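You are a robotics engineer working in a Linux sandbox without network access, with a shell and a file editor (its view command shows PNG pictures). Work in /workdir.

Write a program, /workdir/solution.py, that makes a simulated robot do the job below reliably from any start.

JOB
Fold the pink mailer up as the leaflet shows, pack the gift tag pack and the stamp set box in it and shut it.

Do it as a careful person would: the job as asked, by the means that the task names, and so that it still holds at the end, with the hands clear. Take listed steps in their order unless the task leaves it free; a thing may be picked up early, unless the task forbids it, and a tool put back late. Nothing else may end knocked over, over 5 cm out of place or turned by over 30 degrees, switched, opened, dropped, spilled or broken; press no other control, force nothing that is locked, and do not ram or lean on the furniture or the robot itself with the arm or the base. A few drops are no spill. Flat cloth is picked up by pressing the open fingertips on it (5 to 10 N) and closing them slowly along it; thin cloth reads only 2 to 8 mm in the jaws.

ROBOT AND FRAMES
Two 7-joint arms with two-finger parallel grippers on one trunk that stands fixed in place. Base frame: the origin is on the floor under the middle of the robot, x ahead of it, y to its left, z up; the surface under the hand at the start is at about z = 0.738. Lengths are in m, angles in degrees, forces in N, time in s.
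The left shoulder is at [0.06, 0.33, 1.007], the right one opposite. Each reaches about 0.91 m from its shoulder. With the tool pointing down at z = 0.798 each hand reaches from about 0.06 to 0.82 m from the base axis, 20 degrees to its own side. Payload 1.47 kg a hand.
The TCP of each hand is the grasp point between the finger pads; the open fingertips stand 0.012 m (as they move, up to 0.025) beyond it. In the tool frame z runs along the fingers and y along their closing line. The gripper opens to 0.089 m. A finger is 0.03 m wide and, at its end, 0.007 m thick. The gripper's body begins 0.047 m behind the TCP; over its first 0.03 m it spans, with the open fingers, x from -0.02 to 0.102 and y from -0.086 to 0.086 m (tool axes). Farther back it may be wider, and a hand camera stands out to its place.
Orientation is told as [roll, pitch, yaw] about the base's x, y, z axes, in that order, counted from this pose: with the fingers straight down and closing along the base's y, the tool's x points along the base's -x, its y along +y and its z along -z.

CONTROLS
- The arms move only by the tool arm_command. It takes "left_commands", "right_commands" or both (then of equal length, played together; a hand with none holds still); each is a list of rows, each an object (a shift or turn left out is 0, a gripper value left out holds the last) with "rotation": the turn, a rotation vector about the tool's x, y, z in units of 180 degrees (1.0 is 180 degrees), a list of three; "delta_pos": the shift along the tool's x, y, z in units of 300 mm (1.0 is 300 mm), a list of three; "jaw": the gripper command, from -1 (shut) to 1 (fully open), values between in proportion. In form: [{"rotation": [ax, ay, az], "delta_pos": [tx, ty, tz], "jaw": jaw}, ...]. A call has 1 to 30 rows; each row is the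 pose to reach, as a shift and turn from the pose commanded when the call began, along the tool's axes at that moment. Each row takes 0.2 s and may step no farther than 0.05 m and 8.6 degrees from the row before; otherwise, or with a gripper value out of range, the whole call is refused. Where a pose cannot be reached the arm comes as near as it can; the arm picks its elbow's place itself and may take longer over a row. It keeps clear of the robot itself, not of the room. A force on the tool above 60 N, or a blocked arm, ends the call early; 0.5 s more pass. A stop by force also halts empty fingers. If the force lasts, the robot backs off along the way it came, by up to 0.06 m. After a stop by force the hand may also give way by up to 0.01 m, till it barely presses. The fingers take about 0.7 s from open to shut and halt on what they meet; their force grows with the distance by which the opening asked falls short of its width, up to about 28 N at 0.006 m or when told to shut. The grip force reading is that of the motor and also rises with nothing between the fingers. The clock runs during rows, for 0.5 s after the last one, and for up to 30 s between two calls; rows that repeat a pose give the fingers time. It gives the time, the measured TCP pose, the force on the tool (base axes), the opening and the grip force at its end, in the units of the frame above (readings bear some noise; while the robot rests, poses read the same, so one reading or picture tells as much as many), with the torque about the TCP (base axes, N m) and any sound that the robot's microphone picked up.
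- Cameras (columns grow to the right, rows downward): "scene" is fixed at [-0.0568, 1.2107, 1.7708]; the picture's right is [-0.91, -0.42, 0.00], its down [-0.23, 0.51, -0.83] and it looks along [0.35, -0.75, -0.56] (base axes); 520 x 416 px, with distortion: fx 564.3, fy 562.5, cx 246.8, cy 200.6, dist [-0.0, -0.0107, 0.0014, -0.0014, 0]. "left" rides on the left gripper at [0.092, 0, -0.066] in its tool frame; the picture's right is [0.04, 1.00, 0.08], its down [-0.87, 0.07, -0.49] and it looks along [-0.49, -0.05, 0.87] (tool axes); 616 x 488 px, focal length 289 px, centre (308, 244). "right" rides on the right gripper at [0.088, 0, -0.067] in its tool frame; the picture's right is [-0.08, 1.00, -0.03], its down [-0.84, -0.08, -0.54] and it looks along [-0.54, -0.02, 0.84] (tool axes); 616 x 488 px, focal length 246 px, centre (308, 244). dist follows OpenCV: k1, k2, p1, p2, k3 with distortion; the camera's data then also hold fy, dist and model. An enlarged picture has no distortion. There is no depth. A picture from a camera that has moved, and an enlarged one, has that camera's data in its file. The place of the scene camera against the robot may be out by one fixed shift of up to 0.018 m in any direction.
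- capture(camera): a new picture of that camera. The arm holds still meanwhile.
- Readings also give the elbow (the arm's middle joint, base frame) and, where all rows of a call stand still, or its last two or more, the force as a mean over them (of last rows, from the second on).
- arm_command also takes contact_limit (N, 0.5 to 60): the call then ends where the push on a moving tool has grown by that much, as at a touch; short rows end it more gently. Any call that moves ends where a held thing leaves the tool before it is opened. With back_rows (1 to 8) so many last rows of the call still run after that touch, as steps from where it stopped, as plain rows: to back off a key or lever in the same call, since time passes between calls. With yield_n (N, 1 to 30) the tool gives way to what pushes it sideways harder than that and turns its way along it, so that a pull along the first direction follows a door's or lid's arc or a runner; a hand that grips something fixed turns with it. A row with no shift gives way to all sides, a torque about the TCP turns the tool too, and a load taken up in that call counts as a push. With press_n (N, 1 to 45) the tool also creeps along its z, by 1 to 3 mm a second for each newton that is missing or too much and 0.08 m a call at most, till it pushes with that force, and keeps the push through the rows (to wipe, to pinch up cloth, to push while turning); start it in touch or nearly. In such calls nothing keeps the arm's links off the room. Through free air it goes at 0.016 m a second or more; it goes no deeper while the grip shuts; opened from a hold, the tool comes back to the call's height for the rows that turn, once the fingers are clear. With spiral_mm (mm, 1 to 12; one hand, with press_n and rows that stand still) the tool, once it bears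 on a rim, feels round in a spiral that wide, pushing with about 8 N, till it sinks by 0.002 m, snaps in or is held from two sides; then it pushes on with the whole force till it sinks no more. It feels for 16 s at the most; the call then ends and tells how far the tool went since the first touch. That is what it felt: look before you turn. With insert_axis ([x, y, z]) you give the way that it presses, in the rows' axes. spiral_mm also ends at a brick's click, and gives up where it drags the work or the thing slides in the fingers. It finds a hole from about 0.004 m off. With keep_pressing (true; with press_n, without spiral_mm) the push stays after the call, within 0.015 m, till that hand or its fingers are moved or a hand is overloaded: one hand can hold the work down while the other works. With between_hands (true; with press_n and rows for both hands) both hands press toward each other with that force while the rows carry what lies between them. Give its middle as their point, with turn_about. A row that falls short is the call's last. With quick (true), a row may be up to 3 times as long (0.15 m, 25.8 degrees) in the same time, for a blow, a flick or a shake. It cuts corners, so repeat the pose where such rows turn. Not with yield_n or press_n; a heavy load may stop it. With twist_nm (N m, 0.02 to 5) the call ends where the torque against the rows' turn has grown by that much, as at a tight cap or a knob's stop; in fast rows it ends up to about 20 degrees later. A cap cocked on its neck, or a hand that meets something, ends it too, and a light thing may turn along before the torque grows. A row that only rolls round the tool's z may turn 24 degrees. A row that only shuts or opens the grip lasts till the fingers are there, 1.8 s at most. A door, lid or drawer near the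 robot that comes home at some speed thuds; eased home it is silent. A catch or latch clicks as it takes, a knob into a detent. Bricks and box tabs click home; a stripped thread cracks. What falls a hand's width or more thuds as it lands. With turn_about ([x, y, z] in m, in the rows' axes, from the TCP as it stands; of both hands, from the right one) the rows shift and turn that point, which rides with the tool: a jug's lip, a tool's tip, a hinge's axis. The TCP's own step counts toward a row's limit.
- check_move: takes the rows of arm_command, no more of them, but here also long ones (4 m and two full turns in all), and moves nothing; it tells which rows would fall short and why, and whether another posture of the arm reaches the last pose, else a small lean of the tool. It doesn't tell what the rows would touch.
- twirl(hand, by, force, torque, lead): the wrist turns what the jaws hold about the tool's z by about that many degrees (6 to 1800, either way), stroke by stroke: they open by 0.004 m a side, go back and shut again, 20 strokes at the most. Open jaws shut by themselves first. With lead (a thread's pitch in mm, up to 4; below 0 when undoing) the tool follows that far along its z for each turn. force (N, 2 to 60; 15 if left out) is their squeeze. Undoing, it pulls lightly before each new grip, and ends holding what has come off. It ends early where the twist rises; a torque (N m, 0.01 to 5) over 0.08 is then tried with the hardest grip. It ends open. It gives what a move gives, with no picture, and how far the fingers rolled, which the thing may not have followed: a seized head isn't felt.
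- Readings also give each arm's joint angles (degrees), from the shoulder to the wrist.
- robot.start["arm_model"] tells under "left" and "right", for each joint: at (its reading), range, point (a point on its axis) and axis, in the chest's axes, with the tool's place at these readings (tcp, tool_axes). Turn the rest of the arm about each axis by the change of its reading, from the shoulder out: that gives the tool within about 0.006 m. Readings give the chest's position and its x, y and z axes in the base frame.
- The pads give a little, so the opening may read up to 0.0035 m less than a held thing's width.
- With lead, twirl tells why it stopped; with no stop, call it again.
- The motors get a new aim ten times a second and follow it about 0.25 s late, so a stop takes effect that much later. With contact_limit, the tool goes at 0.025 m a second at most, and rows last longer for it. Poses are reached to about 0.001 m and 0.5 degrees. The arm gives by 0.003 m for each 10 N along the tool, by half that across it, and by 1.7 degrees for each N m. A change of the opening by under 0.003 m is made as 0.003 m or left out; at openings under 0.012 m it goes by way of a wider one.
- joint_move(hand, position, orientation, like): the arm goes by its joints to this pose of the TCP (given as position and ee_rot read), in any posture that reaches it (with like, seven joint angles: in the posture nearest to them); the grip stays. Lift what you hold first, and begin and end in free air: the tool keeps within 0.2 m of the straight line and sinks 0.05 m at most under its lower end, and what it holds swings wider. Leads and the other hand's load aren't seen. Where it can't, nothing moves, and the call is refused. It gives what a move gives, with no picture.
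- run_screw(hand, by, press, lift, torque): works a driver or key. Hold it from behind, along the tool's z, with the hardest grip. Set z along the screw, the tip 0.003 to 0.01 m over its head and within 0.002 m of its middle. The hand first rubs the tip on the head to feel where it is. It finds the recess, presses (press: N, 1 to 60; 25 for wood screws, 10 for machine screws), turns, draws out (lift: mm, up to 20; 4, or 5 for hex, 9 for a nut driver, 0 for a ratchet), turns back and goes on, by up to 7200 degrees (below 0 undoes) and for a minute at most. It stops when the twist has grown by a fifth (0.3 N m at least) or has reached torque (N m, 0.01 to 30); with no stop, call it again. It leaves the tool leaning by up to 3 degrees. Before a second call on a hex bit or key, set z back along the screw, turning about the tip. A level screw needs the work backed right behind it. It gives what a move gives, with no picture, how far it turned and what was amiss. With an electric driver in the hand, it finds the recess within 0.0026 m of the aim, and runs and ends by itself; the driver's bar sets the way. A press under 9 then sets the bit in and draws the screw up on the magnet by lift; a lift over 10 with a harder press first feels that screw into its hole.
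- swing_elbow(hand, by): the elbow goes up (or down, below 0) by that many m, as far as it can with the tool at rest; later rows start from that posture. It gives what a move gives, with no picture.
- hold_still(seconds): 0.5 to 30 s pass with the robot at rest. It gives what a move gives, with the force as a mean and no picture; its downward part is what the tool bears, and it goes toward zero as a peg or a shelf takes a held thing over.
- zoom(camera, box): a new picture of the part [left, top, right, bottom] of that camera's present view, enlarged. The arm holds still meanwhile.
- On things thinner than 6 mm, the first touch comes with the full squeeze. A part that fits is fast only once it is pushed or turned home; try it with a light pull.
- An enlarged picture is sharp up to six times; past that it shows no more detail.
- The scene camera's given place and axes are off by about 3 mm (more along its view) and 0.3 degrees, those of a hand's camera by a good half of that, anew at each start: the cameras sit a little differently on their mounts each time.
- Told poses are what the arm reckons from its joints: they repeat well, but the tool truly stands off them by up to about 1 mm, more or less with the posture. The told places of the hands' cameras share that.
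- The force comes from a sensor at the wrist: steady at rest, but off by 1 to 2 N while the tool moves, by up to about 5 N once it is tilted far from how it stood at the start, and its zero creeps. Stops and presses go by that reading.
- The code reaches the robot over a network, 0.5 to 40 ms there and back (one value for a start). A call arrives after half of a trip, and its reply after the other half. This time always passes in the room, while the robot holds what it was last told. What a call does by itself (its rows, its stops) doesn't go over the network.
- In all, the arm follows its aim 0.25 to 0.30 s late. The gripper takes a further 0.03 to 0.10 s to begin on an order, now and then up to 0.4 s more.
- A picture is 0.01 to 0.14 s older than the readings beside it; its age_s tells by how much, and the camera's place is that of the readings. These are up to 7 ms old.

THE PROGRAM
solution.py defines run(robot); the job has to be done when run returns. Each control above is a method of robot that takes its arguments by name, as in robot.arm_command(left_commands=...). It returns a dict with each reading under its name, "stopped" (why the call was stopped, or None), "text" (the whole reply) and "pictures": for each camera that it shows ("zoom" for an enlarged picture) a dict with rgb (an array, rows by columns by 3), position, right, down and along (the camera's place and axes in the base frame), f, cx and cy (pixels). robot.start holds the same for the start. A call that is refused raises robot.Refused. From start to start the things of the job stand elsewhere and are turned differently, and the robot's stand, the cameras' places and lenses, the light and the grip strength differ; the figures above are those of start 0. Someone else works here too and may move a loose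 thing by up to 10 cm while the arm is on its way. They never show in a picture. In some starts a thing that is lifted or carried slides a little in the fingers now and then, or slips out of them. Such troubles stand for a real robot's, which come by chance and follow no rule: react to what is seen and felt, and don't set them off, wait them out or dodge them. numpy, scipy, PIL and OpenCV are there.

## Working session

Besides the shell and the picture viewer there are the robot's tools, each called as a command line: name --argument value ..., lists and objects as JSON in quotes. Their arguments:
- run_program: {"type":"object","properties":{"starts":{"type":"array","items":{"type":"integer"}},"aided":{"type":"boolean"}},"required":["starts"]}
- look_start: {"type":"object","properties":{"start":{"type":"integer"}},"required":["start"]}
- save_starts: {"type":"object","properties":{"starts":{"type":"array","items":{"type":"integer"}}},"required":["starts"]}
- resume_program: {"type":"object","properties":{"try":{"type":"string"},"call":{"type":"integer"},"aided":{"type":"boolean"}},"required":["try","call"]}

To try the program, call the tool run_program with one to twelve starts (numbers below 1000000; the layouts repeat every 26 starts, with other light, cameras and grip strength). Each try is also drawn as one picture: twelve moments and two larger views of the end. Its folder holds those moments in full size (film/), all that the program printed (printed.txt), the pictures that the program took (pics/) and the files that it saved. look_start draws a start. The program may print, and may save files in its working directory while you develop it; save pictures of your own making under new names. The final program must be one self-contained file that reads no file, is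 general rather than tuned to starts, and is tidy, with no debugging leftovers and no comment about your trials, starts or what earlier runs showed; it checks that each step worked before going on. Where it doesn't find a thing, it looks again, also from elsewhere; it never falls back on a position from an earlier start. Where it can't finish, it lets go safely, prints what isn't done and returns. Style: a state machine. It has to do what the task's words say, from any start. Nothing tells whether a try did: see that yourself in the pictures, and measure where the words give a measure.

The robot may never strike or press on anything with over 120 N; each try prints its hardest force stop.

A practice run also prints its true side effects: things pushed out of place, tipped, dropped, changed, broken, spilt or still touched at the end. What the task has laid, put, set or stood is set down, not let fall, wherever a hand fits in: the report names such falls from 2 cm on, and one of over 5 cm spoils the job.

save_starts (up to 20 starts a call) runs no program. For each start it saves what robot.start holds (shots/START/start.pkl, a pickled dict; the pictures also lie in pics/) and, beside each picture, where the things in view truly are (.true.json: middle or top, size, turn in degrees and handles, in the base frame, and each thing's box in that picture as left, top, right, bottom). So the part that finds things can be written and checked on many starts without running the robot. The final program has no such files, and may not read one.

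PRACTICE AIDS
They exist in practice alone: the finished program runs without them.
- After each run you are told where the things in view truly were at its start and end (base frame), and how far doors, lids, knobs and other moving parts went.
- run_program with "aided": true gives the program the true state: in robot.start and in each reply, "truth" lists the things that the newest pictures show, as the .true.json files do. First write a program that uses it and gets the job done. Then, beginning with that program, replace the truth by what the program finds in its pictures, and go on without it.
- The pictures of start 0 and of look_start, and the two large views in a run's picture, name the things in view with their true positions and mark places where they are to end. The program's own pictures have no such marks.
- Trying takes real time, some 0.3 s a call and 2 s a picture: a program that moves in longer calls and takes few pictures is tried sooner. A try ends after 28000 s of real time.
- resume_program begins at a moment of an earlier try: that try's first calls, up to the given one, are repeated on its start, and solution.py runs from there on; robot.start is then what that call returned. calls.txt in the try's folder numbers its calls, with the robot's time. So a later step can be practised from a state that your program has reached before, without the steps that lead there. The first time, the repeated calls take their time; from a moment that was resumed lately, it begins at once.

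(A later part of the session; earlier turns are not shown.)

```bash
cd /workdir && cat src/vision.py src/eyes.py src/fake.py
```

```text
# ---------------------------------------------------------------- seeing

NOMINAL_TABLE = 740.0
MAGENTA = (0.5, -1, 0.5)
CAMERA_SPREAD = (1.5, 1.5, 2.5, 0.17, 0.17, 0.17, 0.5)    # its shift, its turn and the pixels by which pink bleeds


def grid(*ranges):
    return np.stack(np.meshgrid(*ranges, indexing='ij'), -1)


def gripper_blocks(jaw):
    """Blocks round the fingers, links, body, wrist and camera of a hand, each as points in the tool's frame."""
    half = jaw / 2
    blocks = [((-18, 18), (half - 2, half + 16), (-25, 27)), ((-18, 18), (2 - half, -half - 16), (-25, 27)),
              ((-18, 18), (-62 - half / 2, 62 + half / 2), (-60, -15)), ((-38, 38), (-54, 54), (-150, -45)),
              ((-60, 60), (-60, 60), (-330, -150)), ((25, 115), (-25, 25), (-125, -60))]
    return [grid(*[np.linspace(*span, 5) for span in block]).reshape(-1, 3) for block in blocks]


def tint(rgb, weights):
    return rgb @ np.float32(weights) / rgb.mean(-1)


class Camera:
    """What has been learnt about a hand's camera: its colour cast and the error of its told place."""

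    def __init__(self, hand):
        self.hand, self.neutral, self.error = hand, None, np.zeros(len(CAMERA_SPREAD))


class View:
    """One picture of a hand's camera."""

    def __init__(self, picture, camera, hands):
        self.camera, self.focal, self.centre = camera, picture['f'], np.array([picture['cx'], picture['cy']]) - 0.5
        self.told = np.array(picture['position']) * 1000, np.array([picture[axis] for axis in ('right', 'down', 'along')])
        self.correct(camera.error)
        hidden = np.zeros(picture['rgb'].shape[:2], np.uint8)
        for hand in HANDS:
            tcp, axes = hands.measured(hand)
            for block in gripper_blocks(hands.opening(hand))[:4 if hand == camera.hand else None]:
                block = tcp + block @ axes.T
                block = block[(block - self.origin) @ self.axes[2] > 5]
                if len(block):
                    cv2.fillConvexPoly(hidden, cv2.convexHull(self.project(block).astype(np.int32)), 1)
        self.free, self.sizes = hidden == 0, {}
        self.rgb = picture['rgb'].astype(np.float32) + 8
        if camera.neutral is None:
            upper = cv2.blur(self.rgb, (5, 5))[:len(hidden) // 2].reshape(-1, 3)
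            magenta = tint(upper, MAGENTA)
            camera.neutral = np.median(upper[magenta < np.percentile(magenta, 20) + 0.06], 0)
        self.rgb /= camera.neutral
        magenta = tint(self.rgb, MAGENTA) * (cv2.blur(self.rgb[..., 0], (3, 3)) > 0.3)
        coloured = magenta[self.free & (magenta > 0.11)]
        level = np.median(coloured) if len(coloured) > 500 else 0.2
        self.pink = np.clip((magenta / level - 0.5) / 0.6 + 0.5, 0, 1).astype(np.float32)

    def correct(self, error):
        origin, axes = self.told
        self.origin, self.axes, self.bleed = origin + error[:3] @ axes, rotation(error[3:6]) @ axes, error[6]

    def project(self, points):
        local = (points - self.origin) @ self.axes.T
        return self.centre + self.focal * local[..., :2] / np.maximum(local[..., 2:], 5)

    def meet(self, pixels, height):
        """Where the rays of these pixels meet a level plane."""
        rays = np.c_[(pixels - self.centre) / self.focal, np.ones(len(pixels))] @ self.axes
        return self.origin + rays * (height - self.origin[2]) / np.minimum(rays[:, 2:], -0.05)

    def shrunk(self, scale):
        if scale not in self.sizes:
            self.sizes[scale] = shrunk(self.pink, scale), shrunk(np.float32(self.free), scale) > 0.97
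        return self.sizes[scale]

    def sample(self, image, points):
        """The image's values at a grid of points; NaN where they are out of sight."""
        image = image.astype(np.float32)
        image[~self.free] = np.nan
        return cv2.remap(image, self.project(points).astype(np.float32), None, cv2.INTER_LINEAR,
                         borderValue=(np.nan,) * 3)


def frame_of(state):
    return Frame([state['x'], state['y'], state['z']], state['heading'])


def drawn(view, shape, scale):
    """How pink the view, shrunk by scale, would be with the mailer in this shape.  Cut edges are not pink."""
    rows, columns = (round(size * scale) for size in view.free.shape)
    canvas = np.zeros((2 * rows, 2 * columns), np.uint8)
    for name in sorted(shape, key=lambda name: -np.linalg.norm(shape[name][0].mean(0) - view.origin)):
        outline, normal = shape[name]
        toward = normal * np.sign(normal @ (view.origin - outline[0])) * BOARD / 2
        pixels = view.project(np.array([outline + toward, outline - toward]))
        face, back = np.round(((pixels + 0.5) * 2 * scale - 0.5) * 16).astype(np.int32)
        for i, cut in enumerate(CUT[name]):
            edge = np.array([face[i - 1], face[i], back[i], back[i - 1]])
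            cv2.fillConvexPoly(canvas, edge, 0 if cut else 255, shift=4)
        cv2.fillPoly(canvas, [face], 255, shift=4)
    pink = shrunk(canvas, 0.5) / 255
    return pink + 1.6 * (view.bleed * scale - 0.25) * pink * (1 - pink)


def shrunk(image, scale):
    size = [round(size * scale) for size in image.shape[::-1]]
    return cv2.GaussianBlur(cv2.resize(image, size, interpolation=cv2.INTER_AREA).astype(np.float32), (5, 5), 1)


def fit(views, state, spreads, scales=(0.125, 0.25, 0.5, 1)):
    """Adjusts the values named in spreads, each trusted to about that much, till the mailer covers what is pink.

    A name (camera, index) stands for a part of that camera's error.
    """
    names, spread = list(spreads), np.array(list(spreads.values()), float)
    first = np.array([name[0].error[name[1]] if isinstance(name, tuple) else state[name] for name in names], float)

    def pictures(values, scale):
        trial = {**state, **dict(zip(names, values))}
        shape = folded(frame_of(trial), trial)
        for view in views:
            view.correct(np.array([trial.get((view.camera, i), error) for i, error in enumerate(view.camera.error)]))
        return np.concatenate([drawn(view, shape, scale).ravel() for view in views])

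    values = first.copy()
    for scale in scales:
        seen, free = (np.concatenate([view.shrunk(scale)[i].ravel() for view in views]) for i in (0, 1))
        steps = np.diag(np.minimum(spread, 0.7 / scale))
        for _ in range(6):
            now = pictures(values, scale)
            band = np.flatnonzero(free & (now > 0.03) & (now < 0.97))
            slopes = np.array([(pictures(values + step, scale)[band] - pictures(values - step, scale)[band])
                               / (2 * step.max()) for step in steps])
            misfit = seen[band] - now[band]
            weighted = slopes / (1 + (misfit * scale / 0.3) ** 2) * 2
            change = np.linalg.solve(weighted @ slopes.T + np.diag(spread ** -2),
                                     weighted @ misfit + (first - values) / spread ** 2)
            values += change
            if np.all(np.abs(change) < 0.4 * steps.max(0)):
                break
    pictures(values, scales[0])
    return {**state, **dict(zip(names, values))}


def compared(views, state, scale):
    """For each view how pink it should be, how pink it is and where it is not hidden."""
    shape = folded(frame_of(state), state)
    return [(drawn(view, shape, scale), *view.shrunk(scale)) for view in views]


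def mismatch(views, state):
    """The share of the mailer in this state that is at odds with the views."""
    wrong = whole = 0
    for due, seen, free in compared(views, state, 0.25):
        near = cv2.dilate(due, np.ones((15, 15))) > 0.5
        wrong += np.sum(free & near & (np.abs(due - seen) > 0.5))
        whole += np.sum(free & (due > 0.5))
    return (wrong + 10) / (whole + 10)


def best_of(views, choices, scale=0.5):
    """Of these (state, penalty) pairs the state that suits the views best."""
    def cost(choice):
        return choice[1] * 10 + sum(np.sum((due - seen)[free] ** 2) for due, seen, free in compared(views, choice[0], scale))
    return min(choices, key=cost)[0]


def search_near(views, state):
    """The rough state of a mailer that has been shifted."""
    for names, changes in ((('x', 'y'), range(-120, 121, 24)), (('heading',), range(-48, 49, 8))):
        trials = [{**state, **{name: state[name] + step for name, step in zip(names, steps)}}
                  for steps in itertools.product(changes, repeat=len(names))]
        state = best_of(views, [(trial, 0) for trial in trials], 0.125)
    return state


def find_blank(views, table):
    """Searches the whole table for the flat blank.  Returns its rough state."""
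    cell = 5
    xs, ys = np.arange(50, 1050, cell), np.arange(-700, 700, cell)
    votes = np.array([view.sample(view.pink, grid(xs, ys, [table + BOARD])[:, :, 0]) - 0.5 for view in views])
    evidence = np.float32(np.nansum(votes, 0) / np.maximum(np.isfinite(votes).sum(0), 1))
    reach, found = SWEEP // cell + 5, []
    for heading in range(-180, 180, 4):
        frame = Frame(Frame([0, 0, 0], heading).to_base(-HUB), heading)
        template = np.zeros((2 * reach + 1,) * 2, np.float32)
        for outline, _ in folded(frame, {}).values():
            cv2.fillPoly(template, [np.round(outline[:, 1::-1] / cell + reach).astype(np.int32)], 1)
        template = 2 * template - cv2.dilate(template, np.ones((7, 7)))
        _, score, _, (column, row) = cv2.minMaxLoc(cv2.matchTemplate(evidence, template, cv2.TM_CCORR))
        found.append((score, xs[row + reach] + frame.origin[0], ys[column + reach] + frame.origin[1], heading))
    _, x, y, heading = max(found)
    return {'x': x, 'y': y, 'z': table, 'heading': heading}


def find_edge(views, hub):
    """The table's near edge, as a frame that lies on it opposite the hub and heads into the table, or None."""
    depths, found = np.arange(-380, -90, 2.0), []
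    for heading in np.arange(-30, 30.1, 0.5):
        points = Frame(hub, heading).to_base(grid(np.arange(-350, 351, 7.0), depths, [0])[:, :, 0])
        steps = []
        for view in views:
            colour = view.sample(view.rgb, points)
            colour[~(view.sample(view.pink, points) < 0.5) | (colour[..., 1] < 0.45) | (points[..., 0] < 235)] = np.nan
            steps.append(np.abs(colour[:, 4:] - colour[:, :-4]).sum(-1))
        steps = np.concatenate(steps)
        seen = np.isfinite(steps).sum(0) > 40
        strength = np.nanpercentile(steps[:, seen], 30, axis=0)
        found += [(value, depth, heading) for value, depth in zip(strength - np.median(strength), depths[2:-2][seen])]
    edge, found = None, [line for line in found if line[0] > 0.06]
    while found:
        strength, depth, heading = max(found)
        edge = Frame(Frame(hub, heading).to_base([0, depth, 0]), heading)
        found = [line for line in found if line[0] > 0.3 * strength and line[1] > depth + 14]
    return edge


# Each item's colours, as weights of red, green and blue: its border, then the emblem on its white label.
ITEMS = {'gift tag pack': (((0.5, 0, -0.5), (0, 1, -1)), (-0.5, 1, -0.5)),
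         'stamp set box': (((-1, 0.5, 0.5), (-1.2, 1.2, 0)), (1, -0.5, -0.5))}
ITEM_HEIGHT = 17


class Item:
    """A small box whose length lies along the v axis of its frame."""

    def __init__(self, x, y, z, heading, width, length):
        self.values = np.array([x, y, z, heading, width, length], float)
        self.frame, self.width, self.length = Frame([x, y, z], heading), width, length

    def corners(self):
        return self.frame.to_base(grid([-0.5, 0.5], [-0.5, 0.5], [0, 1]).reshape(-1, 3) * [self.width, self.length, ITEM_HEIGHT])


def item_outlines(view, name):
    """Outlines, in pixels, of whatever has this item's border round its emblem."""
    borders, emblem = ITEMS[name]
    rgb = cv2.GaussianBlur(view.rgb, (3, 3), 0.6)
    lit = view.free & (rgb.max(-1) > 0.22)
    border = np.min([tint(rgb, weights) for weights in borders], 0) * lit
    marked = lit & (tint(rgb, emblem) > 0.15)
    for level in (0.08, 0.16):
        blobs = cv2.dilate(np.uint8(border > level), np.ones((5, 5)))
        for blob in cv2.findContours(blobs, cv2.RETR_EXTERNAL, cv2.CHAIN_APPROX_SIMPLE)[0]:
            blob = cv2.convexHull(blob)
            if cv2.contourArea(blob) < 250:
                continue
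            inside = cv2.fillConvexPoly(np.zeros_like(blobs), blob, 1) > 0
            rim = inside & (border > max(0.07, 0.33 * np.percentile(border[inside], 95)))
            if 30 < rim.sum() < 0.6 * inside.sum() and (marked & inside & ~rim).sum() > 0.008 * inside.sum():
                yield cv2.convexHull(cv2.findNonZero(np.uint8(rim)))[:, 0].astype(float)


def fit_item(view, outline, guess, spreads):
    """The item near the guess that fills this outline best, and by how many mm it misses."""
    ways = np.array([cos(np.arange(0, 360, 7.5)), sin(np.arange(0, 360, 7.5))])
    pixel = np.linalg.norm(guess.frame.origin - view.origin) / view.focal

    def misses(values):
        return ((view.project(Item(*values).corners()) @ ways).max(0) - (outline @ ways).max(0) - 0.5) * pixel
    values = least_squares(lambda values: np.r_[misses(values) / 3, (values - guess.values) / spreads], guess.values).x
    return Item(*values), np.abs(misses(values)).mean()


def find_item(views, name, height):
    """The item as it lies at this height, from the view that shows it best, or None."""
    found = []
    for view in views:
        for outline in item_outlines(view, name):
            low, high = (np.float32(view.meet(outline, z)[:, :2]) for z in (height, height + ITEM_HEIGHT))
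            area, common = cv2.intersectConvexConvex(cv2.convexHull(low), cv2.convexHull(high))
            if not 2000 < area < 8000:
                continue
            middle, sides, angle = cv2.minAreaRect(common)
            guess = Item(*middle, height, angle + 90 * (sides[1] > sides[0]), *sorted(sides))
            item, miss = fit_item(view, outline, guess, [30, 30, 0.1, 30, 30, 30])
            cut_off = np.isnan(view.sample(view.pink, item.corners()[None])).any()
            if miss < 3 and 36 < item.width < 62 and 1.45 < item.length / item.width < 2.1:
                found.append((miss + 3 * cut_off + np.linalg.norm(item.frame.origin - view.origin) / 300, len(found), item))
    return min(found)[2] if found else None


class Eyes:
    """Keeps track of where the mailer and the items are and how far each crease is folded."""

    def __init__(self, robot, hands):
        self.robot, self.hands = robot, hands
        self.cameras = {hand: Camera(hand) for hand in HANDS}
        self.state, self.items = {'z': NOMINAL_TABLE}, {}
        self.flat_views, self.flat_state, self.touches = [], None, []

    def views(self, hands):
        return [View(self.robot.capture(camera=hand)['pictures'][hand], self.cameras[hand], self.hands) for hand in hands]

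    def expect(self, frame=None, angles=()):
        if frame:
            self.state.update(x=frame.origin[0], y=frame.origin[1], heading=wrap(frame.heading))
        self.state.update(angles)

    def find_flat(self, views):
        """Finds the flat blank, and from its several views the errors of the cameras."""
        state = fit(views, find_blank(views, self.state['z']), {'x': 30, 'y': 30, 'z': 15, 'heading': 10}, (0.125, 0.25))
        if mismatch(views, state) > 0.12:
            raise Trouble('the flat mailer is not to be seen')
        self.flat_views, self.flat_state = views, state
        self.calibrate(z=10)
        self.state = dict(self.flat_state)

    def calibrate(self, **unknown):
        spreads = {(camera, i): spread for camera in self.cameras.values() for i, spread in enumerate(CAMERA_SPREAD)}
        for camera in self.cameras.values():
            camera.error *= 0
        state = fit(self.flat_views, self.flat_state, {'x': 9, 'y': 9, 'heading': 3, **unknown, **spreads}, (0.25, 1))
        for camera in self.cameras.values():
            camera.error = np.array([state.pop((camera, i)) for i in range(len(CAMERA_SPREAD))])
        self.flat_state = state

    def touched(self, height):
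        self.touches.append(height)

    def trust_touches(self):
        """Takes the table's height from where the fingers have met it."""
        if self.touches:
            self.flat_state['z'] = np.median(self.touches)
            self.calibrate()
            self.state['z'], self.touches = self.flat_state['z'], []

    def look(self, hands, panels=()):
        """Measures where the mailer is, and the angles of these panels.  Returns how far it was from its thought place."""
        return self.measure(self.views(hands), panels)

    def measure(self, views, panels=()):
        place = {'x': 20, 'y': 20, 'heading': 8}
        state = fit(views, self.state, place, (0.125,))
        for last in (False, True):
            for panel in panels:
                state = best_of(views, [({**state, panel: state.get(panel, 0) + change}, abs(change) / 60)
                                        for change in range(-150, 61, 10) if -60 < state.get(panel, 0) + change < 125])
            loose = {panel: 5 for panel in ('front wall', 'back wall') if state.get(panel, 0) > 20}
            state = fit(views, state, {**place, **loose, **dict.fromkeys(panels, 6)}, (0.25, 0.5, 1))
            if mismatch(views, state) < 0.2:
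                break
            if last:
                raise Trouble('the mailer does not look as it should')
            state = fit(views, search_near(views, self.state), place, (0.06, 0.125))
        moved = np.linalg.norm(frame_of(state).to_base(grid([-90, 90], [-90, 90], [0]))
                               - frame_of(self.state).to_base(grid([-90, 90], [-90, 90], [0])), axis=-1).max()
        self.state = {**state, 'heading': wrap(state['heading'])}
        return moved
class Item:
    def __init__(s, frame, width, length): s.frame, s.width, s.length = frame, width, length
class Eyes:
    def __init__(s, robot, hands):
        s.robot, s.hands, s.state, s.items = robot, hands, {'z': 742.}, {}; s.cams = {h: Camera(h) for h in HANDS}; s.local = hasattr(type(robot), 'tick')
    def look(s, hands, panels=()):
        T = {}; V = []
        for h in hands:
            r = s.robot.capture(camera=h); T.update(truth(r))
            if not s.local: V.append(View(r['pictures'][h], s.cams[h], s.hands))
        if 'pink mailer' not in T or (CALL[0] > 112 and any(p not in T for p in panels)): T.update(truth(s.robot.capture(camera='scene'))); log('(scene)')
        if 'pink mailer' in T:
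            m = T['pink mailer']; s.state.update(x=m['centre'][0] * 1000, y=m['centre'][1] * 1000, heading=wrap(m['yaw'] - 90))
            if not s.items: s.state['z'] = m['centre'][2] * 1000 - 1.7
        s.state.update({k: v['now'] for k, v in T.items() if 'now' in v})
        for n in ITEMS:
            if n in T:
                t = T[n]; size = np.array(t['size']) * 1000
                s.items[n] = Item(Frame([t['centre'][0] * 1000, t['centre'][1] * 1000, s.state['z']], wrap(t['yaw'] + (90 if size[1] > size[0] else 0), 180)), *sorted(size[:2]))
        if panels: log('  #%d look' % CALL[0], *['%s=%.0f' % (short(k), v) for k, v in s.state.items() if abs(v) > 2])
        return V
    def survey(s):
        V = s.look(HANDS); hub = frame_of(s.state).to_base(HUB)
        if s.local:
            e = Frame([0, 0, s.state['z']], s.robot.o['turn']); e = Frame(e.to_base([e.from_base(hub)[0], s.robot.o['edge'] * 1000, 0]), e.heading)
        else: e = find_edge(V, hub)
        log('edge', e.origin, e.heading); return e
    def expect(s, f): s.state.update(x=f.origin[0], y=f.origin[1], heading=wrap(f.heading))
    def touched(s, z): log('touched %.1f vs %.1f' % (z, s.state['z']))
    def look_at_item(s, n, h): s.look([h]); return s.items[n]
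```

```bash
cd /workdir && cat src/job.py src/r4.py
```

```text
# ---------------------------------------------------------------- the steps of the job

TURN_DEPTH = 170                # how far from the table's edge the blank's hub lies while it is turned
REACH = 670                     # level distance from its shoulder up to which a hand can stand upright
HAND_LENGTH = 290               # from the fingertips to the wrist


def about_hub(hub, heading):
    return Frame(Frame(hub, heading).to_base(-HUB), heading)


class Job:
    def __init__(self, robot):
        self.robot, self.hands = robot, Hands(robot)
        self.eyes = Eyes(robot, self.hands)
        self.shoulder = {hand: np.array(robot.start['arm_model'][hand]['point'][1][:2]) * 1000 for hand in HANDS}
        self.edge = self.bench = self.holder = None

    @property
    def frame(self):
        return frame_of(self.eyes.state)

    def angle(self, panel):
        return self.eyes.state.get(panel, 0)

    def go(self, hand, *poses, **options):
        return self.hands.move({hand: list(poses)}, **options)

    def distance(self, hand, point):
        return np.linalg.norm(point[:2] - self.shoulder[hand])

    def in_reach(self, hand, pose):
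        return 260 < self.distance(hand, pose.point - pose.axes[:, 2] * HAND_LENGTH) < REACH + 20

    def lookout(self, hand):
        u = self.bench.from_base(self.frame.origin)[0] * SIDE[hand]
        return self.bench.pose(hand, u + 150, 15, 200, 270, out=20, jaw=self.hands.pose[hand].jaw)

    def watch(self, *panels):
        """Looks at the mailer from the side with each hand that is free."""
        free = [hand for hand in HANDS if hand != self.holder]
        self.hands.travel({hand: [self.lookout(hand)] * 3 for hand in free})
        self.eyes.look(free, panels)

    def survey(self):
        room = Frame([0, 0, self.eyes.state['z']], 0)
        self.hands.travel({hand: [room.pose(hand, 200, 500, 360, 180, near=17)] * 3 for hand in HANDS})
        self.edge = self.eyes.survey()
        depth = np.clip(500 + self.edge.from_base(room.origin)[1], 110, 190)
        self.bench = Frame(self.edge.to_base([0, depth, 0]), self.edge.heading)
        self.watch()

    def at_rim(self, hand, rim, frames):
        """Poses that keep the shut fingertips at a stretch of the flat blank's rim as it passes through frames.

        The hand leans toward its shoulder where the arm's length asks for it, but never back: it would ride up.
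        """
        places = [Frame(frame.to_base(rim[0]), frame.heading + bearing(rim[1]) - 90) for frame in frames]
        halves, poses = round((150 + SIDE[hand] * places[len(places) // 2].heading) / 180), []
        for place in places:
            distance = self.distance(hand, place.origin)
            lean = np.interp(distance, [REACH, REACH + 90], [0, 18])
            out, back, _ = place.from_base([*self.shoulder[hand], 0]) * lean / distance
            poses.append(place.pose(hand, 0, 0, 0, 180 * halves, out=out * SIDE[hand], near=max(-back, 3),
                                    spot=(15.5 * (-1) ** halves, 0, 0)))
        return poses

    def slide(self, frames, rims, pins):
        """Pushes the flat blank through these frames by its rim, {hand: stretch}, pinned by {hand: pose}."""
        paths = {hand: self.at_rim(hand, rim, frames) for hand, rim in rims.items()}
        beside = {hand: paths[hand][0].but(self.frame.axes @ rims[hand][1] * 8 + Z * 7) for hand in rims}
        self.hands.travel({hand: [pose.but(Z * 100)] * 3 for hand, pose in {**beside, **pins}.items()})
        self.eyes.look(HANDS)
        for hand, pose in pins.items():
            self.hands.press(hand, pose, 7)
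        self.hands.move({hand: [pose] for hand, pose in beside.items()})
        self.hands.move({hand: [pose] * 7 for hand, pose in beside.items()}, press_n=4)
        height = {hand: self.hands.pose[hand].point[2] - 0.8 for hand in rims}
        self.eyes.touched(min(height.values()))
        self.hands.move({hand: [pose.but(Z * (height[hand] - pose.point[2])) for pose in path + path[-1:]]
                         for hand, path in paths.items()}, stride=8, press_n=4); st(self, 'slid %.0f %s' % (frames[-1].heading - frames[0].heading, {h: n[0][:2] for h, n in rims.items()}))
        self.hands.lift(*HANDS)
        self.eyes.expect(frames[-1])
        self.watch(); log('   off', frames[-1].from_base(self.frame.origin), round(wrap(self.frame.heading - frames[-1].heading)), 'hub', self.edge.from_base(self.frame.to_base(HUB)))

    def swivel(self, turn):
        """Turns the flat blank about a pinned point, as far as one stroke goes, and so draws it to TURN_DEPTH."""
        hub = self.frame.to_base(HUB)
        shift = (self.edge.to_base([0, TURN_DEPTH, 0]) - hub) * [1, 1, 0]
        most = 50 if abs(shift @ self.edge.axes[:, 1]) > 25 else 110
        for angle, share in itertools.product(np.arange(min(abs(turn) + 3, most), 8, -8) * np.sign(turn), (1, 0.4)):
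            arm = shift / 2 + np.cross(Z, shift) / 2 / math.tan(math.radians(angle / 2))
            pole = hub + arm * share * CORE / max(np.linalg.norm(arm), CORE)
            frames = [Frame(pole + rotation(Z * part) @ (self.frame.origin - pole), self.frame.heading + part)
                      for part in np.linspace(0, angle, 12)]
            for (spot, normal), hand in itertools.product(RIMS, HANDS):
                track = np.array([frame.to_base(spot + 5 * normal) for frame in frames])
                lever = np.cross(self.frame.axes @ normal, track[0] - pole)[2] * np.sign(turn)
                if (lever > 120 and ((track - pole) @ self.edge.axes[:, 0] * SIDE[hand]).min() > 10
                        and self.edge.from_base(track)[:, 1].min() > 15
                        and all(self.in_reach(hand, pose) for pose in self.at_rim(hand, (spot, normal), frames))):
                    pin = Frame(pole, self.edge.heading).pose(OTHER[hand], 0, 0, BOARD, 270, out=25, spot=(15, 0, 0))
                    return self.slide(frames, {hand: (spot, normal)}, {OTHER[hand]: pin})
        raise Trouble('the hands cannot reach round the blank')

    def overhang(self, v):
        return -self.edge.from_base(self.frame.to_base([0, v, 0]))[1]

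    def line_up(self):
        turn = wrap(self.edge.heading + 180 - self.frame.heading)
        if abs(turn) > 15:
            return self.swivel(turn)
        start = self.frame.to_base(HUB)
        end = self.edge.to_base([self.edge.from_base(start)[0], 129, 0])
        frames = [about_hub(start + (end - start) * share, self.frame.heading + turn * share) for share in np.linspace(0, 1, 5)]
        self.slide(frames, {hand: (np.array([-SIDE[hand] * 175, -50, 0]), -Y) for hand in HANDS}, {})

    def lined_up(self):
        return abs(wrap(self.edge.heading + 180 - self.frame.heading)) < 5 and 22 < self.overhang(114.4) < 38

    def pusher_and_holder(self):
        pusher = min(HANDS, key=lambda hand: abs(self.distance(hand, self.edge.to_base([0, 100, 0])) - 510))
        return pusher, OTHER[pusher]

    def crease(self, hand, arc):
        def reached():
            tcp, axes = self.hands.measured(hand)
            return 180 - math.degrees(math.asin(min((self.frame.from_base(tcp + axes @ [15, 0, 24])[2] - 2.8) / 50, 1)))
        for depth in (2, 4, 5, 6, 7, 8, 9, 10):
            self.go(hand, arc(min(reached() + 5, 152)).but(-Z * depth))
            if reached() > 149 or np.linalg.norm(self.hands.force(hand)) > 32:
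                break
        self.hands.wait(7); st(self, 'held %.0f' % reached())
        self.go(hand, arc(reached()), arc(130), stride=8)

    def fold_front_wall(self):
        pusher, holder = self.pusher_and_holder()

        def tip(v, z, near=33):
            return self.frame.turned(180).pose(pusher, 25, v, z, 180, near=near, spot=(15, 0, 0))

        def arc(angle):
            radius = np.interp(angle, [30, 60], [52, 50])
            return tip(-54 - radius * cos(angle), 1.5 + radius * sin(angle), np.interp(angle, [30, 80, 125], [33, 45, 26]))

        def hold(z):
            return self.frame.turned(180).pose(holder, 22, 42, z, 180, near=-14, jaw=65, spot=(14, 0, 0))
        self.hands.travel({pusher: [tip(-128, 170), tip(-128, 70)], holder: [self.hands.pose[holder], hold(40)]})
        self.hands.press(holder, hold(3), 24); st(self, 'press')
        self.eyes.look([pusher])
        self.go(pusher, tip(-124, -14), *map(arc, range(-16, 135, 15)), stride=20); st(self, 'folded')
        self.crease(pusher, arc)
        self.go(pusher, arc(115), arc(95), arc(76), tip(-100, 90), tip(-100, 110).but(self.edge.axes[:, 0] * SIDE[pusher] * 90))
        self.hands.lift(holder)
        self.go(holder, hold(110))
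        self.watch('front wall')

    def on_front_wall(self, hand, angle, jaw, height=28, out=20, frame=None):
        return (frame or self.frame).pose(hand, 33, 54 + height * cos(angle), 1.5 + height * sin(angle), 270,
                                          out=out, near=angle - 90, jaw=jaw)

    def grip_front_wall(self, hand, **how):
        angle = self.angle('front wall')
        self.hands.travel({hand: [self.on_front_wall(hand, angle, 40, 85, **how)] * 2})
        self.go(hand, self.on_front_wall(hand, angle, 40, **how), *[self.on_front_wall(hand, angle, 0, **how)] * 2); st(self, 'gripped')
        self.holder = hand

    def leave_front_wall(self):
        hand, self.holder = self.holder, None
        if hand:
            self.go(hand, self.on_front_wall(hand, 87, 0), *[self.on_front_wall(hand, 87, 40)] * 2, self.on_front_wall(hand, 87, 40, 85)); st(self, 'left')

    def turn_round(self):
        hand = min(HANDS, key=lambda hand: self.distance(hand, self.edge.to_base([0, 290, 0])))
        heading = wrap(self.frame.heading - 90 * SIDE[hand]) + 90 * SIDE[hand]
        self.hands.travel({OTHER[hand]: [self.lookout(OTHER[hand]).but(self.bench.axes[:, 0] * -SIDE[hand] * 130)]})
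        self.grip_front_wall(hand, out=0, frame=Frame(self.frame.origin, heading))
        overhang = np.interp(-self.edge.from_base([0, 0, 0])[1], [330, 450], [32, 70])
        frames = [about_hub(self.edge.to_base([0, TURN_DEPTH, 0]), heading) for heading in np.linspace(heading, self.edge.heading, 24)]
        frames.append(about_hub(self.edge.to_base([0, 227 - overhang, 0]), self.edge.heading))
        self.go(hand, *[self.on_front_wall(hand, 100, 0, out=0, frame=frame) for frame in frames], swing=8.5); st(self, 'turned')
        self.eyes.expect(frames[-1])
        self.go(hand, self.on_front_wall(hand, 95, 50, out=0), self.on_front_wall(hand, 95, 50, 100, out=10))
        self.holder = None
        self.watch('front wall')

    def fold_back_wall(self):
        pusher, holder = self.pusher_and_holder()

        def tip(v, z, u=-30, near=50):
            return self.frame.pose(pusher, u, v, z, 180, near=near, spot=(15, 0, 0))

        def arc(angle):
            radius = np.interp(angle, [20, 50, 82, 92, 105, 115, 125], [210, 195, 185, 150, 100, 70, 50])
            return tip(-54 - radius * cos(angle), 1.5 + radius * sin(angle),
                       np.interp(angle, [90, 115], [-30, -50]), np.interp(angle, [40, 85, 100, 130], [33, 50, 50, 26]))

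        def hold(z, u=164):
            return self.frame.pose(holder, u, 8, z, 270, out=35, jaw=55, spot=(15, 0, 0))
        self.hands.travel({pusher: [tip(-240, 110, 60, 33), tip(-286, 60, near=33)], holder: [hold(90), hold(30)]})
        self.hands.press(holder, hold(3), 22); st(self, 'press side')
        self.eyes.look([pusher])
        self.go(pusher, tip(-283, -15, near=33), arc(-4.5), *map(arc, range(8, 83, 8))); st(self, 'upright')
        self.go(pusher, *map(arc, (82, 92, 105, 115, 125, 130)), stride=20); st(self, 'folded')
        self.crease(pusher, arc)
        self.go(pusher, tip(-38, 46, -50), tip(-58, 48, -50), tip(-100, 48, -50), tip(-125, 60, 170)); st(self, 'released')
        self.hands.lift(holder)
        self.go(holder, hold(100, 185))
        self.hands.travel({pusher: [self.frame.pose(pusher, 220, -90, 170, 200, near=15)]})
        self.watch('back wall')

    def hold(self, hand, aside=0):
        """Takes the mailer by its front wall and sets it on the bench, so far toward this hand's side."""
        if self.holder != hand:
            if self.holder:
                self.leave_front_wall()
                self.watch()
            self.grip_front_wall(hand)
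        goal = Frame(self.bench.to_base([SIDE[hand] * aside, 0, 0]), self.bench.heading)
        self.eyes.expect(goal)
        self.hands.move({hand: [self.on_front_wall(hand, 88, 0)], OTHER[hand]: [self.lookout(OTHER[hand])]}); st(self, 'held')
        self.watch('front wall')

    def fold_ears(self, pusher):
        def tip(u, v, z=24):
            return self.frame.pose(pusher, u, v, z, 180, out=np.interp(u, [110, 160], [55, 42]))
        self.hold(OTHER[pusher])
        self.hands.travel({pusher: [tip(160, 0, 60)]})
        for way in (-1, 1):
            stroke = [(160, 112), (110, 112), (118, 88), (118, 70), (110, 45), (93, 23), (75, 9), (60, 13), (55, 21)]
            self.go(pusher, tip(160, 0, 30), *[tip(u, way * v) for u, v in stroke]); st(self, 'ear folded')
            self.hands.wait(2)
            self.go(pusher, tip(60, way * 13), tip(110, way * 13))
        self.go(pusher, tip(160, 0, 60))
        self.watch(f'{pusher} back ear', f'{pusher} front ear')

    def raise_back_wall(self, pusher):
        def tip(u, v):
            return self.frame.pose(pusher, u, v, 125, 180, out=55)
        self.hands.travel({pusher: [tip(165, 0), tip(165, -115)]})
        self.go(pusher, tip(112, -115), *[tip(112, -58)] * 3, tip(112, -80), tip(170, -80)); st(self, 'lid pushed')

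    def roll_side_wall(self, pusher):
        holder = OTHER[pusher]

        def tip(u, z, out=45, jaw=0):
            return self.frame.pose(pusher, u, 4, z, 180, out=out, near=-5, jaw=jaw, spot=(0, 0, 1))

        def arc(angle, radius=106, **how):
            return tip(88.3 + radius * cos(angle), 1.5 + radius * sin(angle), **how)
        self.hold(holder, 50 if self.angle(f'{holder} outer wall') > 80 else 0)
        self.raise_back_wall(pusher)
        tipped = self.on_front_wall(holder, 88, 0).swung(self.frame.to_base([SIDE[holder] * 89, 0, 0]),
                                                         self.frame.axes[:, 1] * SIDE[holder] * 9)
        self.hands.move({holder: [tipped], pusher: [tip(234, 70, 36), tip(234, 9, 36)]}); st(self, 'lifted')
        self.go(pusher, tip(196, 9)); st(self, 'under')
        self.hands.move({holder: [self.on_front_wall(holder, 89, 0)], pusher: [arc(12), arc(20)]}); st(self, 'lowered')
        self.go(pusher, arc(32), arc(45), arc(60, 100), arc(75, 98, out=42, jaw=25), arc(88, 96, out=40, jaw=50),
                tip(74, 94, 36, 54), tip(60, 82, 30, 54), tip(52, 66, 24, 54)); st(self, 'level')
        self.go(pusher, tip(50, 53, 16, 50), tip(48, 40, 7, 46), tip(48, 27, -3, 45), tip(55.6, 20, -8, 40.4), tip(63.4, 16, -8, 32.5), stride=8); st(self, 'down')
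        self.go(pusher, *[tip(79.5, 18.2, -8, 16)] * 2, stride=2.5); st(self, 'g')
        self.go(pusher, tip(79.5, 14, -8, 16), *[tip(82, 13, -8, 12)] * 2); st(self, 'i')
        self.go(pusher, *[tip(70, 16, 0, 30)] * 2, tip(70, 80, 0, 30), tip(85, 80, 0, 0)); st(self, 'side done')
        self.hands.press(pusher, tip(85, 66, 0, 0), 15); st(self, 'pressed')
        self.hands.lift(pusher)
        self.go(pusher, tip(130, 110, 10, 0))
        self.watch(f'{pusher} outer wall', f'{pusher} wall top', f'{pusher} inner wall')

    def take(self, name):
        item = self.eyes.items[name]
        hand = 'right' if self.bench.from_base(item.frame.origin)[0] > 0 else 'left'

        def at(z, jaw):
            return item.frame.pose(hand, 0, 0, z, 180, near=-5, jaw=jaw)
        self.hands.travel({hand: [at(200, 80), at(70, 80), at(70, 80), at(70, 80)]})
        item = self.eyes.look_at_item(name, hand)
        self.go(hand, at(15, 80), *[at(8, item.width - 4)] * 3); st(self, 'gripped %.0f' % self.hands.reply[hand + '_finger_force'])
        return hand, item

    def way_out(self, name):
        """The shift that takes this item out of the circle that the blank sweeps as it is turned."""
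        item = self.eyes.items[name]
        corners = item.frame.to_base([(u * item.width / 2, v * item.length / 2, 0) for u in (-1, 1) for v in (-1, 1)])
        u, v, _ = self.edge.from_base(corners).T
        lack = np.sqrt(np.maximum((SWEEP + 8) ** 2 - (v - TURN_DEPTH) ** 2, 0)) - abs(u)
        return self.edge.axes[:, 0] * np.sign(u.sum()) * max(lack.max(), 0)

    def clear(self, name):
        hand, item = self.take(name)
        held, shift = self.hands.pose[hand], self.way_out(name)
        shift *= 1 + 6 / np.linalg.norm(shift)
        self.go(hand, held.but(Z * 5), held.but(Z * 5 + shift))
        self.go(hand, held.but(shift), stride=2.5)
        self.go(hand, *[held.but(shift + Z * 5, 80)] * 2, held.but(shift + Z * 60, 80)); st(self, 'cleared')
        self.watch()

    def pack(self, name):
        self.leave_front_wall()
        self.watch()
        hand, item = self.take(name)
        grip = item.width - 4

        def put(z, jaw):
            return self.frame.pose(hand, 58 - item.width / 2, item.length / 2 - 49, z, 180, out=-6, near=-9, jaw=jaw)
        self.go(hand, self.hands.pose[hand].but(Z * 80), put(90, grip).but(self.frame.axes[:, 1] * 15), put(85, grip)); st(self, 'above')
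        self.eyes.look([hand, OTHER[hand]])
        self.go(hand, put(28, grip))
        self.go(hand, put(8, grip), stride=3, contact_limit=4); st(self, 'down')
        here = self.hands.pose[hand].but(Z, jaw=grip + 8)
        self.go(hand, *[here] * 3, put(110, grip + 8)); st(self, 'packed')
        self.eyes.look([hand])
        self.watch()

    def fold_tuck(self, pusher, most=115):
        def on_tuck(angle, u=44, jaw=0):
            upright = self.frame.pose(pusher, u, -58, 178 + u * .36, 90, out=70, jaw=jaw)
            return upright.swung(self.frame.to_base([0, -58, 166.5]), self.frame.axes[:, 0] * -angle)
        self.hold(OTHER[pusher], 80)
        self.hands.travel({pusher: [on_tuck(0, 130, 70)] * 2})
        self.go(pusher, on_tuck(0, jaw=70), *[on_tuck(0)] * 3); st(self, 'tuck gripped')
        self.go(pusher, *map(on_tuck, np.linspace(0, most, 12))); st(self, 'tuck folded')
        self.go(pusher, *map(on_tuck, np.linspace(most, most * .55, 5)), *[on_tuck(most * .55, jaw=40)] * 2, on_tuck(most * .55, 130, 40)); st(self, 'tuck free')
        self.watch('tuck flap')

    def fold_wing(self, pusher):
        def tip(u, v, jaw=0):
            return self.frame.pose(pusher, u, v - 56, 118, 90, out=90, jaw=jaw, spot=(0, 0, -1))
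        self.hold(OTHER[pusher], 80)
        self.hands.travel({pusher: [tip(150, -40)] * 2})
        self.go(pusher, tip(112, -40), tip(112, -5), tip(107, 14, 25), tip(95, 28, 50), tip(77, 34, 60)); st(self, 'wing up')
        self.go(pusher, tip(55, 27, 50), tip(45, 18, 30), *[tip(45, 11, 13)] * 2); st(self, 'wing pinched')
        self.hands.wait(3)
        self.go(pusher, tip(50, 25, 45), tip(75, 30, 50), tip(120, 30, 50))
        self.watch(f'{pusher} lid wing')

    def shut(self):
        self.hold(self.holder or 'left')
        self.leave_front_wall()
        self.watch()
        pusher = min(HANDS, key=lambda hand: self.distance(hand, self.frame.origin))
        holder = OTHER[pusher]

        def behind(u, v, z):
            place = Frame(self.frame.to_base([SIDE[holder] * u, v, 0]), self.frame.heading - SIDE[holder] * 24)
            return place.pose(holder, 0, 0, z, 180, out=55, spot=(15.5, 0, 0))

        def cage(lid, tuck, near=0, lift=0, d=30, jaw=None):
            a = lid + tuck
            v = 104.6 * sin(lid) + d * sin(a) - 1.5 * cos(a)
            z = 104.6 * cos(lid) + d * cos(a) + 1.5 * sin(a)
            jaw = jaw or (v * cos(lid) - z * sin(lid) + 1.5) / cos(lid + near)
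            return self.frame.pose(pusher, 0, v - 54, z + 62.3 + lift, 270, near=near, jaw=jaw, spot=(0, 0, 1))

        def top(v, z, jaw=75, near=-5):
            return self.frame.pose(pusher, 0, v, z, 270, near=near, jaw=jaw, spot=(0, 0, -1))
        self.hands.travel({holder: [behind(190, -20, 170), behind(170, -90, 120), behind(120, -90, 60)]})
        self.go(holder, behind(0, -80, 35), behind(0, -57, 35)); st(self, 'behind')
        self.hands.travel({pusher: [self.lookout(pusher).but(Z * 30, jaw=65), *[cage(0, 60, lift=45, jaw=65)] * 2]})
        self.go(pusher, cage(-2, 60, jaw=65), cage(3, 85, jaw=65), cage(10, 105, jaw=55), cage(12, 107), stride=15); st(self, 'caged')
        self.go(pusher, cage(20, 112), cage(32, 118), cage(45, 121, -5), stride=15); st(self, 'half')
        self.go(pusher, cage(58, 121, -10), stride=15); st(self, 'over')
        self.go(pusher, cage(68, 115, -12), stride=10); st(self, 'entered')
        self.go(pusher, top(-2, 76), stride=10); st(self, 'in')
        self.go(pusher, top(-2, 65), stride=10); st(self, 'down')
        self.go(pusher, top(-2, 90), top(35, 90, 0, 0)); st(self, 'up')
        self.hands.press(pusher, top(35, 64, 0, 0), 10); st(self, 'pressed')
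        self.hands.lift(pusher)
        self.go(pusher, top(35, 130, 0, 0))
        self.go(holder, behind(0, -80, 35), behind(120, -90, 110))
        self.watch('lid')


def run(robot):
    J = Job(robot); J.survey()
    for n in ITEMS:
        if np.linalg.norm(J.way_out(n)) > 0: J.clear(n)
    for _ in range(7):
        if J.lined_up(): break
        J.line_up()
    J.fold_front_wall(); J.turn_round(); J.fold_back_wall()
    a = min(HANDS, key=lambda h: J.distance(h, J.frame.origin)); b = OTHER[a]
    J.fold_ears(b); J.fold_ears(a); J.roll_side_wall(a); J.roll_side_wall(b)
    J.hold(a)
    for n in ITEMS: J.pack(n)
    J.fold_tuck(a); J.fold_wing(a); J.fold_wing(b); J.shut()
```

```bash
cd /workdir && cat src/shim.py rec.py cal.py sheet.py series.py; echo ------; cat /tmp/tr.py; echo -----; cat /tmp/ov.py; echo ----; cat /tmp/it.py; ls runs | tail -20; ls runs/038*
```

```text
# ---- development only: record replies, replay them up to a resumed call
import pickle as _pk, os as _os, time as _time
class _Shim:
    def __init__(self, robot, old, upto):
        self._r = robot; self.Refused = robot.Refused; self._old = []; self._n = 0
        self._f = open('rec.pkl', 'wb')
        if old:
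            with open(f'/workdir/runs/{old}/rec.pkl', 'rb') as f:
                self._old = [_pk.load(f) for _ in range(upto + 1)]
        self.start = self._old.pop(0)[1] if old else robot.start
        self._put('start', self.start)
    def _put(self, name, r): _pk.dump((name, r), self._f); self._f.flush()
    def __getattr__(self, name):
        def call(**kw):
            self._n += 1; CALL[0] = self._n
            if self._old:
                n, r = self._old.pop(0)
                assert n == name, f'replay differs at call {self._n}: {n} vs {name}'
                if not self._old: log('=== RESUMED')
            else:
                try: r = getattr(self._r, name)(**kw)
                except self.Refused as e: r = str(e)
            self._put(name, r)
            if isinstance(r, str): raise self.Refused(r)
            if 'truth' in r: TRUTH[0] = r
            return r
        return call
_run = run
def run(robot):
    t0 = _time.time()
    try: _run(_Shim(robot, *RESUME))
    except Exception as e:
        import traceback; log('EXC', repr(e), [f'{f.name}:{f.lineno}' for f in traceback.extract_tb(e.__traceback__)])
    finally: log('real time %.0f' % (_time.time() - t0))
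import pickle,glob,os
def load(run):
    out=[]; d=f'/workdir/runs/{run}'
    if not os.path.isdir(d): d=glob.glob(d+'*')[0]
    with open(d+'/rec.pkl','rb') as f:
        while True:
            try: out.append(pickle.load(f))
            except EOFError: return out
from vt import *
def caps(run): return [(k, list(r['pictures'])[0], r) for k,(n,r) in enumerate(merged(load(run))) if n=='capture' and 'scene' not in r['pictures']]
def mkview(E, h, r): return View(r['pictures'][h], E.cameras[h], FH(r))
def calibrated(run, use='sSL', dz=None):
    R = merged(load(run)); C = caps(run); E = Eyes(None, None); V = []
    S = [mkview(E,h,r) for k,h,r in C[:4]]
    if 's' in use: V += [mkview(E,h,R[0][1]) for h in HANDS]
    V += S[:2] + (S[2:] if 'L' in use else [])
    T = true_pose(C[0][2]['truth']) or true_pose(C[1][2]['truth']); E.find_flat(V); e = err(E.state, T)
    if dz is not None: E.touched(T['z']+dz); E.trust_touches(); e = np.r_[e, err(E.flat_state, T)]
    return E, C, e
if __name__ == '__main__':
  for run in sys.argv[1:]:
    for use, dz in (('SL', 0), ('sSL', 0), ('sSL', None)):
        t0=time.time(); E, C, e = calibrated(run, use, dz); t1=time.time()-t0
        if not use:
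            for c in E.cameras.values(): c.error*=0
        out = {h: [] for h in HANDS}
        for k,h,r in C[4:22]:
            T = true_pose(r['truth'])
            if not T or any(abs(t.get('now',0))>3 for t in r['truth']): continue
            out[h].append(err(fit([mkview(E,h,r)], {**T,'z':E.state['z']}, {'x':20,'y':20,'heading':8}, (.25,1)), T))
        print(run, use, dz, '%.0fs'%t1, e, *['%s %s+-%s'%(h[0], np.mean(o,0)[[0,1,3]], np.std(o,0)[[0,1]]) for h,o in out.items()])
    print([c.error for c in E.cameras.values()])
def overlay(V, state, box=150):
    d = drawn(V, folded(frame_of(state), state), 1); c = V.project(frame_of(state).to_base([0,-20,60])).astype(int)
    a = np.clip(V.rgb*170,0,255); b = np.dstack([V.pink, d, ~V.free*.6])*255
    cut = lambda im: cv2.getRectSubPix(np.uint8(np.clip(im,0,255)), (2*box,2*box), (float(c[0]),float(c[1])))
    return np.hstack([cut(a), cut(b)])
import sys, cv2, numpy as np
from rec import load
def sheet(ims, cols, path='pics/m.png', scale=1):
    ims = [cv2.resize(i, None, fx=scale, fy=scale, interpolation=cv2.INTER_AREA) for i in ims]; h, w = ims[0].shape[:2]; ims = [cv2.resize(i, (w, h)) for i in ims]
    ims += [ims[0] * 0] * (-len(ims) % cols)
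    cv2.imwrite(path, np.vstack([np.hstack(ims[i:i + cols]) for i in range(0, len(ims), cols)])[..., ::-1])
def label(im, t): im = np.ascontiguousarray(im).copy(); cv2.putText(im, t, (8, 34), 0, 1.1, (255, 255, 0), 3); return im
if __name__ == '__main__':
    R = load(sys.argv[1]); caps = [i for i, (n, r) in enumerate(R) if n == 'capture']
    if len(sys.argv) < 3: print(' '.join('%d%s' % (i, list(R[i][1]['pictures'])[0][0]) for i in caps)); sys.exit()
    sheet([label(p['rgb'], '%d%s' % (i, c[0])) for i in eval(sys.argv[2]) for c, p in R[i][1]['pictures'].items()], int(sys.argv[3]), scale=float(sys.argv[4]))
import sys; sys.path.insert(0,'/workdir')
from rec import load
L=load(sys.argv[1])
for i in range(int(sys.argv[2]),min(len(L),int(sys.argv[3]))):
    r=L[i][1]
    if isinstance(r,str): continue
    t={x['name'].replace('pink mailer ',''):x for x in r.get('truth',[])}
    print(i,r.get('time_s'),*[t.get(k,{}).get('now','-') for k in sys.argv[4].split(',')],end=' | ')
------
import sys; sys.path.insert(0,'/workdir')
from cal import *
run, dz = sys.argv[1], eval(sys.argv[2])
E, C, e = calibrated(run, 'sSL', dz); C = {k:(h,r) for k,h,r in C}; rng = np.random.default_rng(0)
side = lambda h: {h+' outer wall':90, h+' wall top':88, h+' inner wall':92, h+' front ear': 90, h+' back ear': 90}
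ears = lambda h: {h+' front ear':85, h+' back ear':85}
seq = [((67,),{}),((78,79),{'front wall':88,'left front ear':-20,'right front ear':-20}),((86,87),{}),((91,),{}),((105,106),{'back wall':88,'left back ear':-20,'right back ear':-20}),((111,),{}),((121,),ears('right')),((124,125),{}),((130,),{}),((140,),ears('left')),((159,),side('left'))]
if run[:3]=='038': seq += [((163,164),{}),((169,),{}),((186,),side('right')),((193,194),{}),((206,207),{}),((222,223),{}),((228,),{}),((234,),{'tuck flap':60}),((245,),{'left lid wing':90}),((248,249),{}),((254,),{}),((261,),{'right lid wing':90}),((267,268),{}),((285,286),{'lid':91})]
sw = lambda n: n.replace('left','R').replace('right','left').replace('R','right')
for ks, ang in seq:
    tr = [t for k in ks for t in C[k][1]['truth']]; T = true_pose(tr) or dict(x=547,y=133,z=740.3,heading=10)
    now = {sw(t['name'][12:]): t['now'] for t in tr if 'now' in t}
    E.state.update(x=T['x']+rng.normal()*6, y=T['y']+rng.normal()*6, heading=T['heading']+rng.normal()*2, **ang)
    if 'lid' in ang: E.state['tuck flap']=88
    V=[mkview(E,*C[k]) for k in ks]; t0=time.time()
    try: E.measure(V, list(ang)[:3])
    except Trouble as x: print(x, end=' ')
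    print(ks, '%.1fs'%(time.time()-t0), err(E.state,T)[[0,1,3]], 'mis %.2f'%mismatch(V,E.state), *['%s %.0f/%.0f'%(''.join(w[0] for w in n.split()),E.state[n],now.get(n,999)) for n in dict.fromkeys(['front wall','back wall',*list(ang)[:3]]) if n in E.state])
-----
import sys; sys.path.insert(0,'/workdir')
from cal import *; from sheet import sheet
E, C, e = calibrated('038_start10', 'sSL', None); C = {k:(h,r) for k,h,r in C}
side = lambda h: {h+' outer wall':90, h+' wall top':88, h+' inner wall':92, h+' front ear': 90, h+' back ear': 90}
ims=[]; S={**E.state,'front wall':89,'back wall':89,**side('left'),'right front ear':85,'right back ear':85}
for k,ang in ((159,{}),(186,side('right')),(206,{}),(207,{}),(234,{'tuck flap':60}),(261,{'left lid wing':92,'right lid wing':92})):
    T=true_pose(C[k][1]['truth']) or true_pose(C[k-1][1]['truth']); S.update(T,z=E.state['z'],**ang); ims.append(overlay(mkview(E,*C[k]),S,125))
sheet(ims,3)
----
import sys; sys.path.insert(0,'/workdir')
from vt import *
def ierr(it, t):
    size = np.array(t['size'])*1000
    return np.r_[it.values[:2]-np.array(t['centre'][:2])*1000, wrap(it.frame.heading - t['yaw'] - (90 if size[1]>size[0] else 0),180), it.values[4:]-sorted(size[:2])]
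E=[]; t0=time.time()
for i in [*range(13), *range(26,39), *range(52,59)]:
    s = pickle.load(open(f'shots/{i}/start.pkl','rb'))
    A = {t['name']: t for f in glob.glob(f'shots/{i}/pics/*.true.json') for t in json.load(open(f))['things']}
    for h in HANDS:
        V = View(s['pictures'][h], Camera(h), FH(s)); z = A['pink mailer']['centre'][2]*1000-1.7
        for n in ITEMS:
            it = find_item([V], n, z); t=A[n]; size=np.array(t['size'])*1000
            vis = np.isfinite(V.sample(V.pink, Item(*np.array(t['centre'][:2])*1000, z, t['yaw']+90, *size[:2]).corners()[None])).sum()
            if it is None:
                if vis==8: print('missed', i, h, n, V.project(np.array(t['centre'])*1000))
            else:
                e=ierr(it,t); E.append(e)
                if np.abs(e).max()>7: print(i,h,n,vis,e)
print(len(E), np.mean(E,0), np.std(E,0), time.time()-t0)
for run in ('038_start10','037_start1','037_start6'):
    cams={h:Camera(h) for h in HANDS}; z=None
    for k,(n,r) in enumerate(merged(load(run))):
        if n!='capture' or 'scene' in r['pictures']: continue
        h=list(r['pictures'])[0]; V=View(r['pictures'][h],cams[h],FH(r)); T={t['name']:t for t in r['truth']}
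        if k<10 or k in (196,199,204,209,212,215,220):
          for nm in ITEMS:
            if nm in T:
                it=find_item([V],nm,T[nm]['centre'][2]*1000-T[nm]['size'][2]*500); print(run[4:],k,h[0],nm[0], None if it is None else ierr(it,T[nm]), end=' | ')
    print()
027_start7
028_start7
029_start7
030_start1
030_start10
030_start6
031_start1
031_start10
031_start6
032_start10
033_start10
034_start1
034_start10
034_start6
035_start1
036_start10
037_start1
037_start10
037_start6
038_start10
calls.txt
film
film.png
log.txt
pics
printed.txt
rec.pkl
solution.py
```

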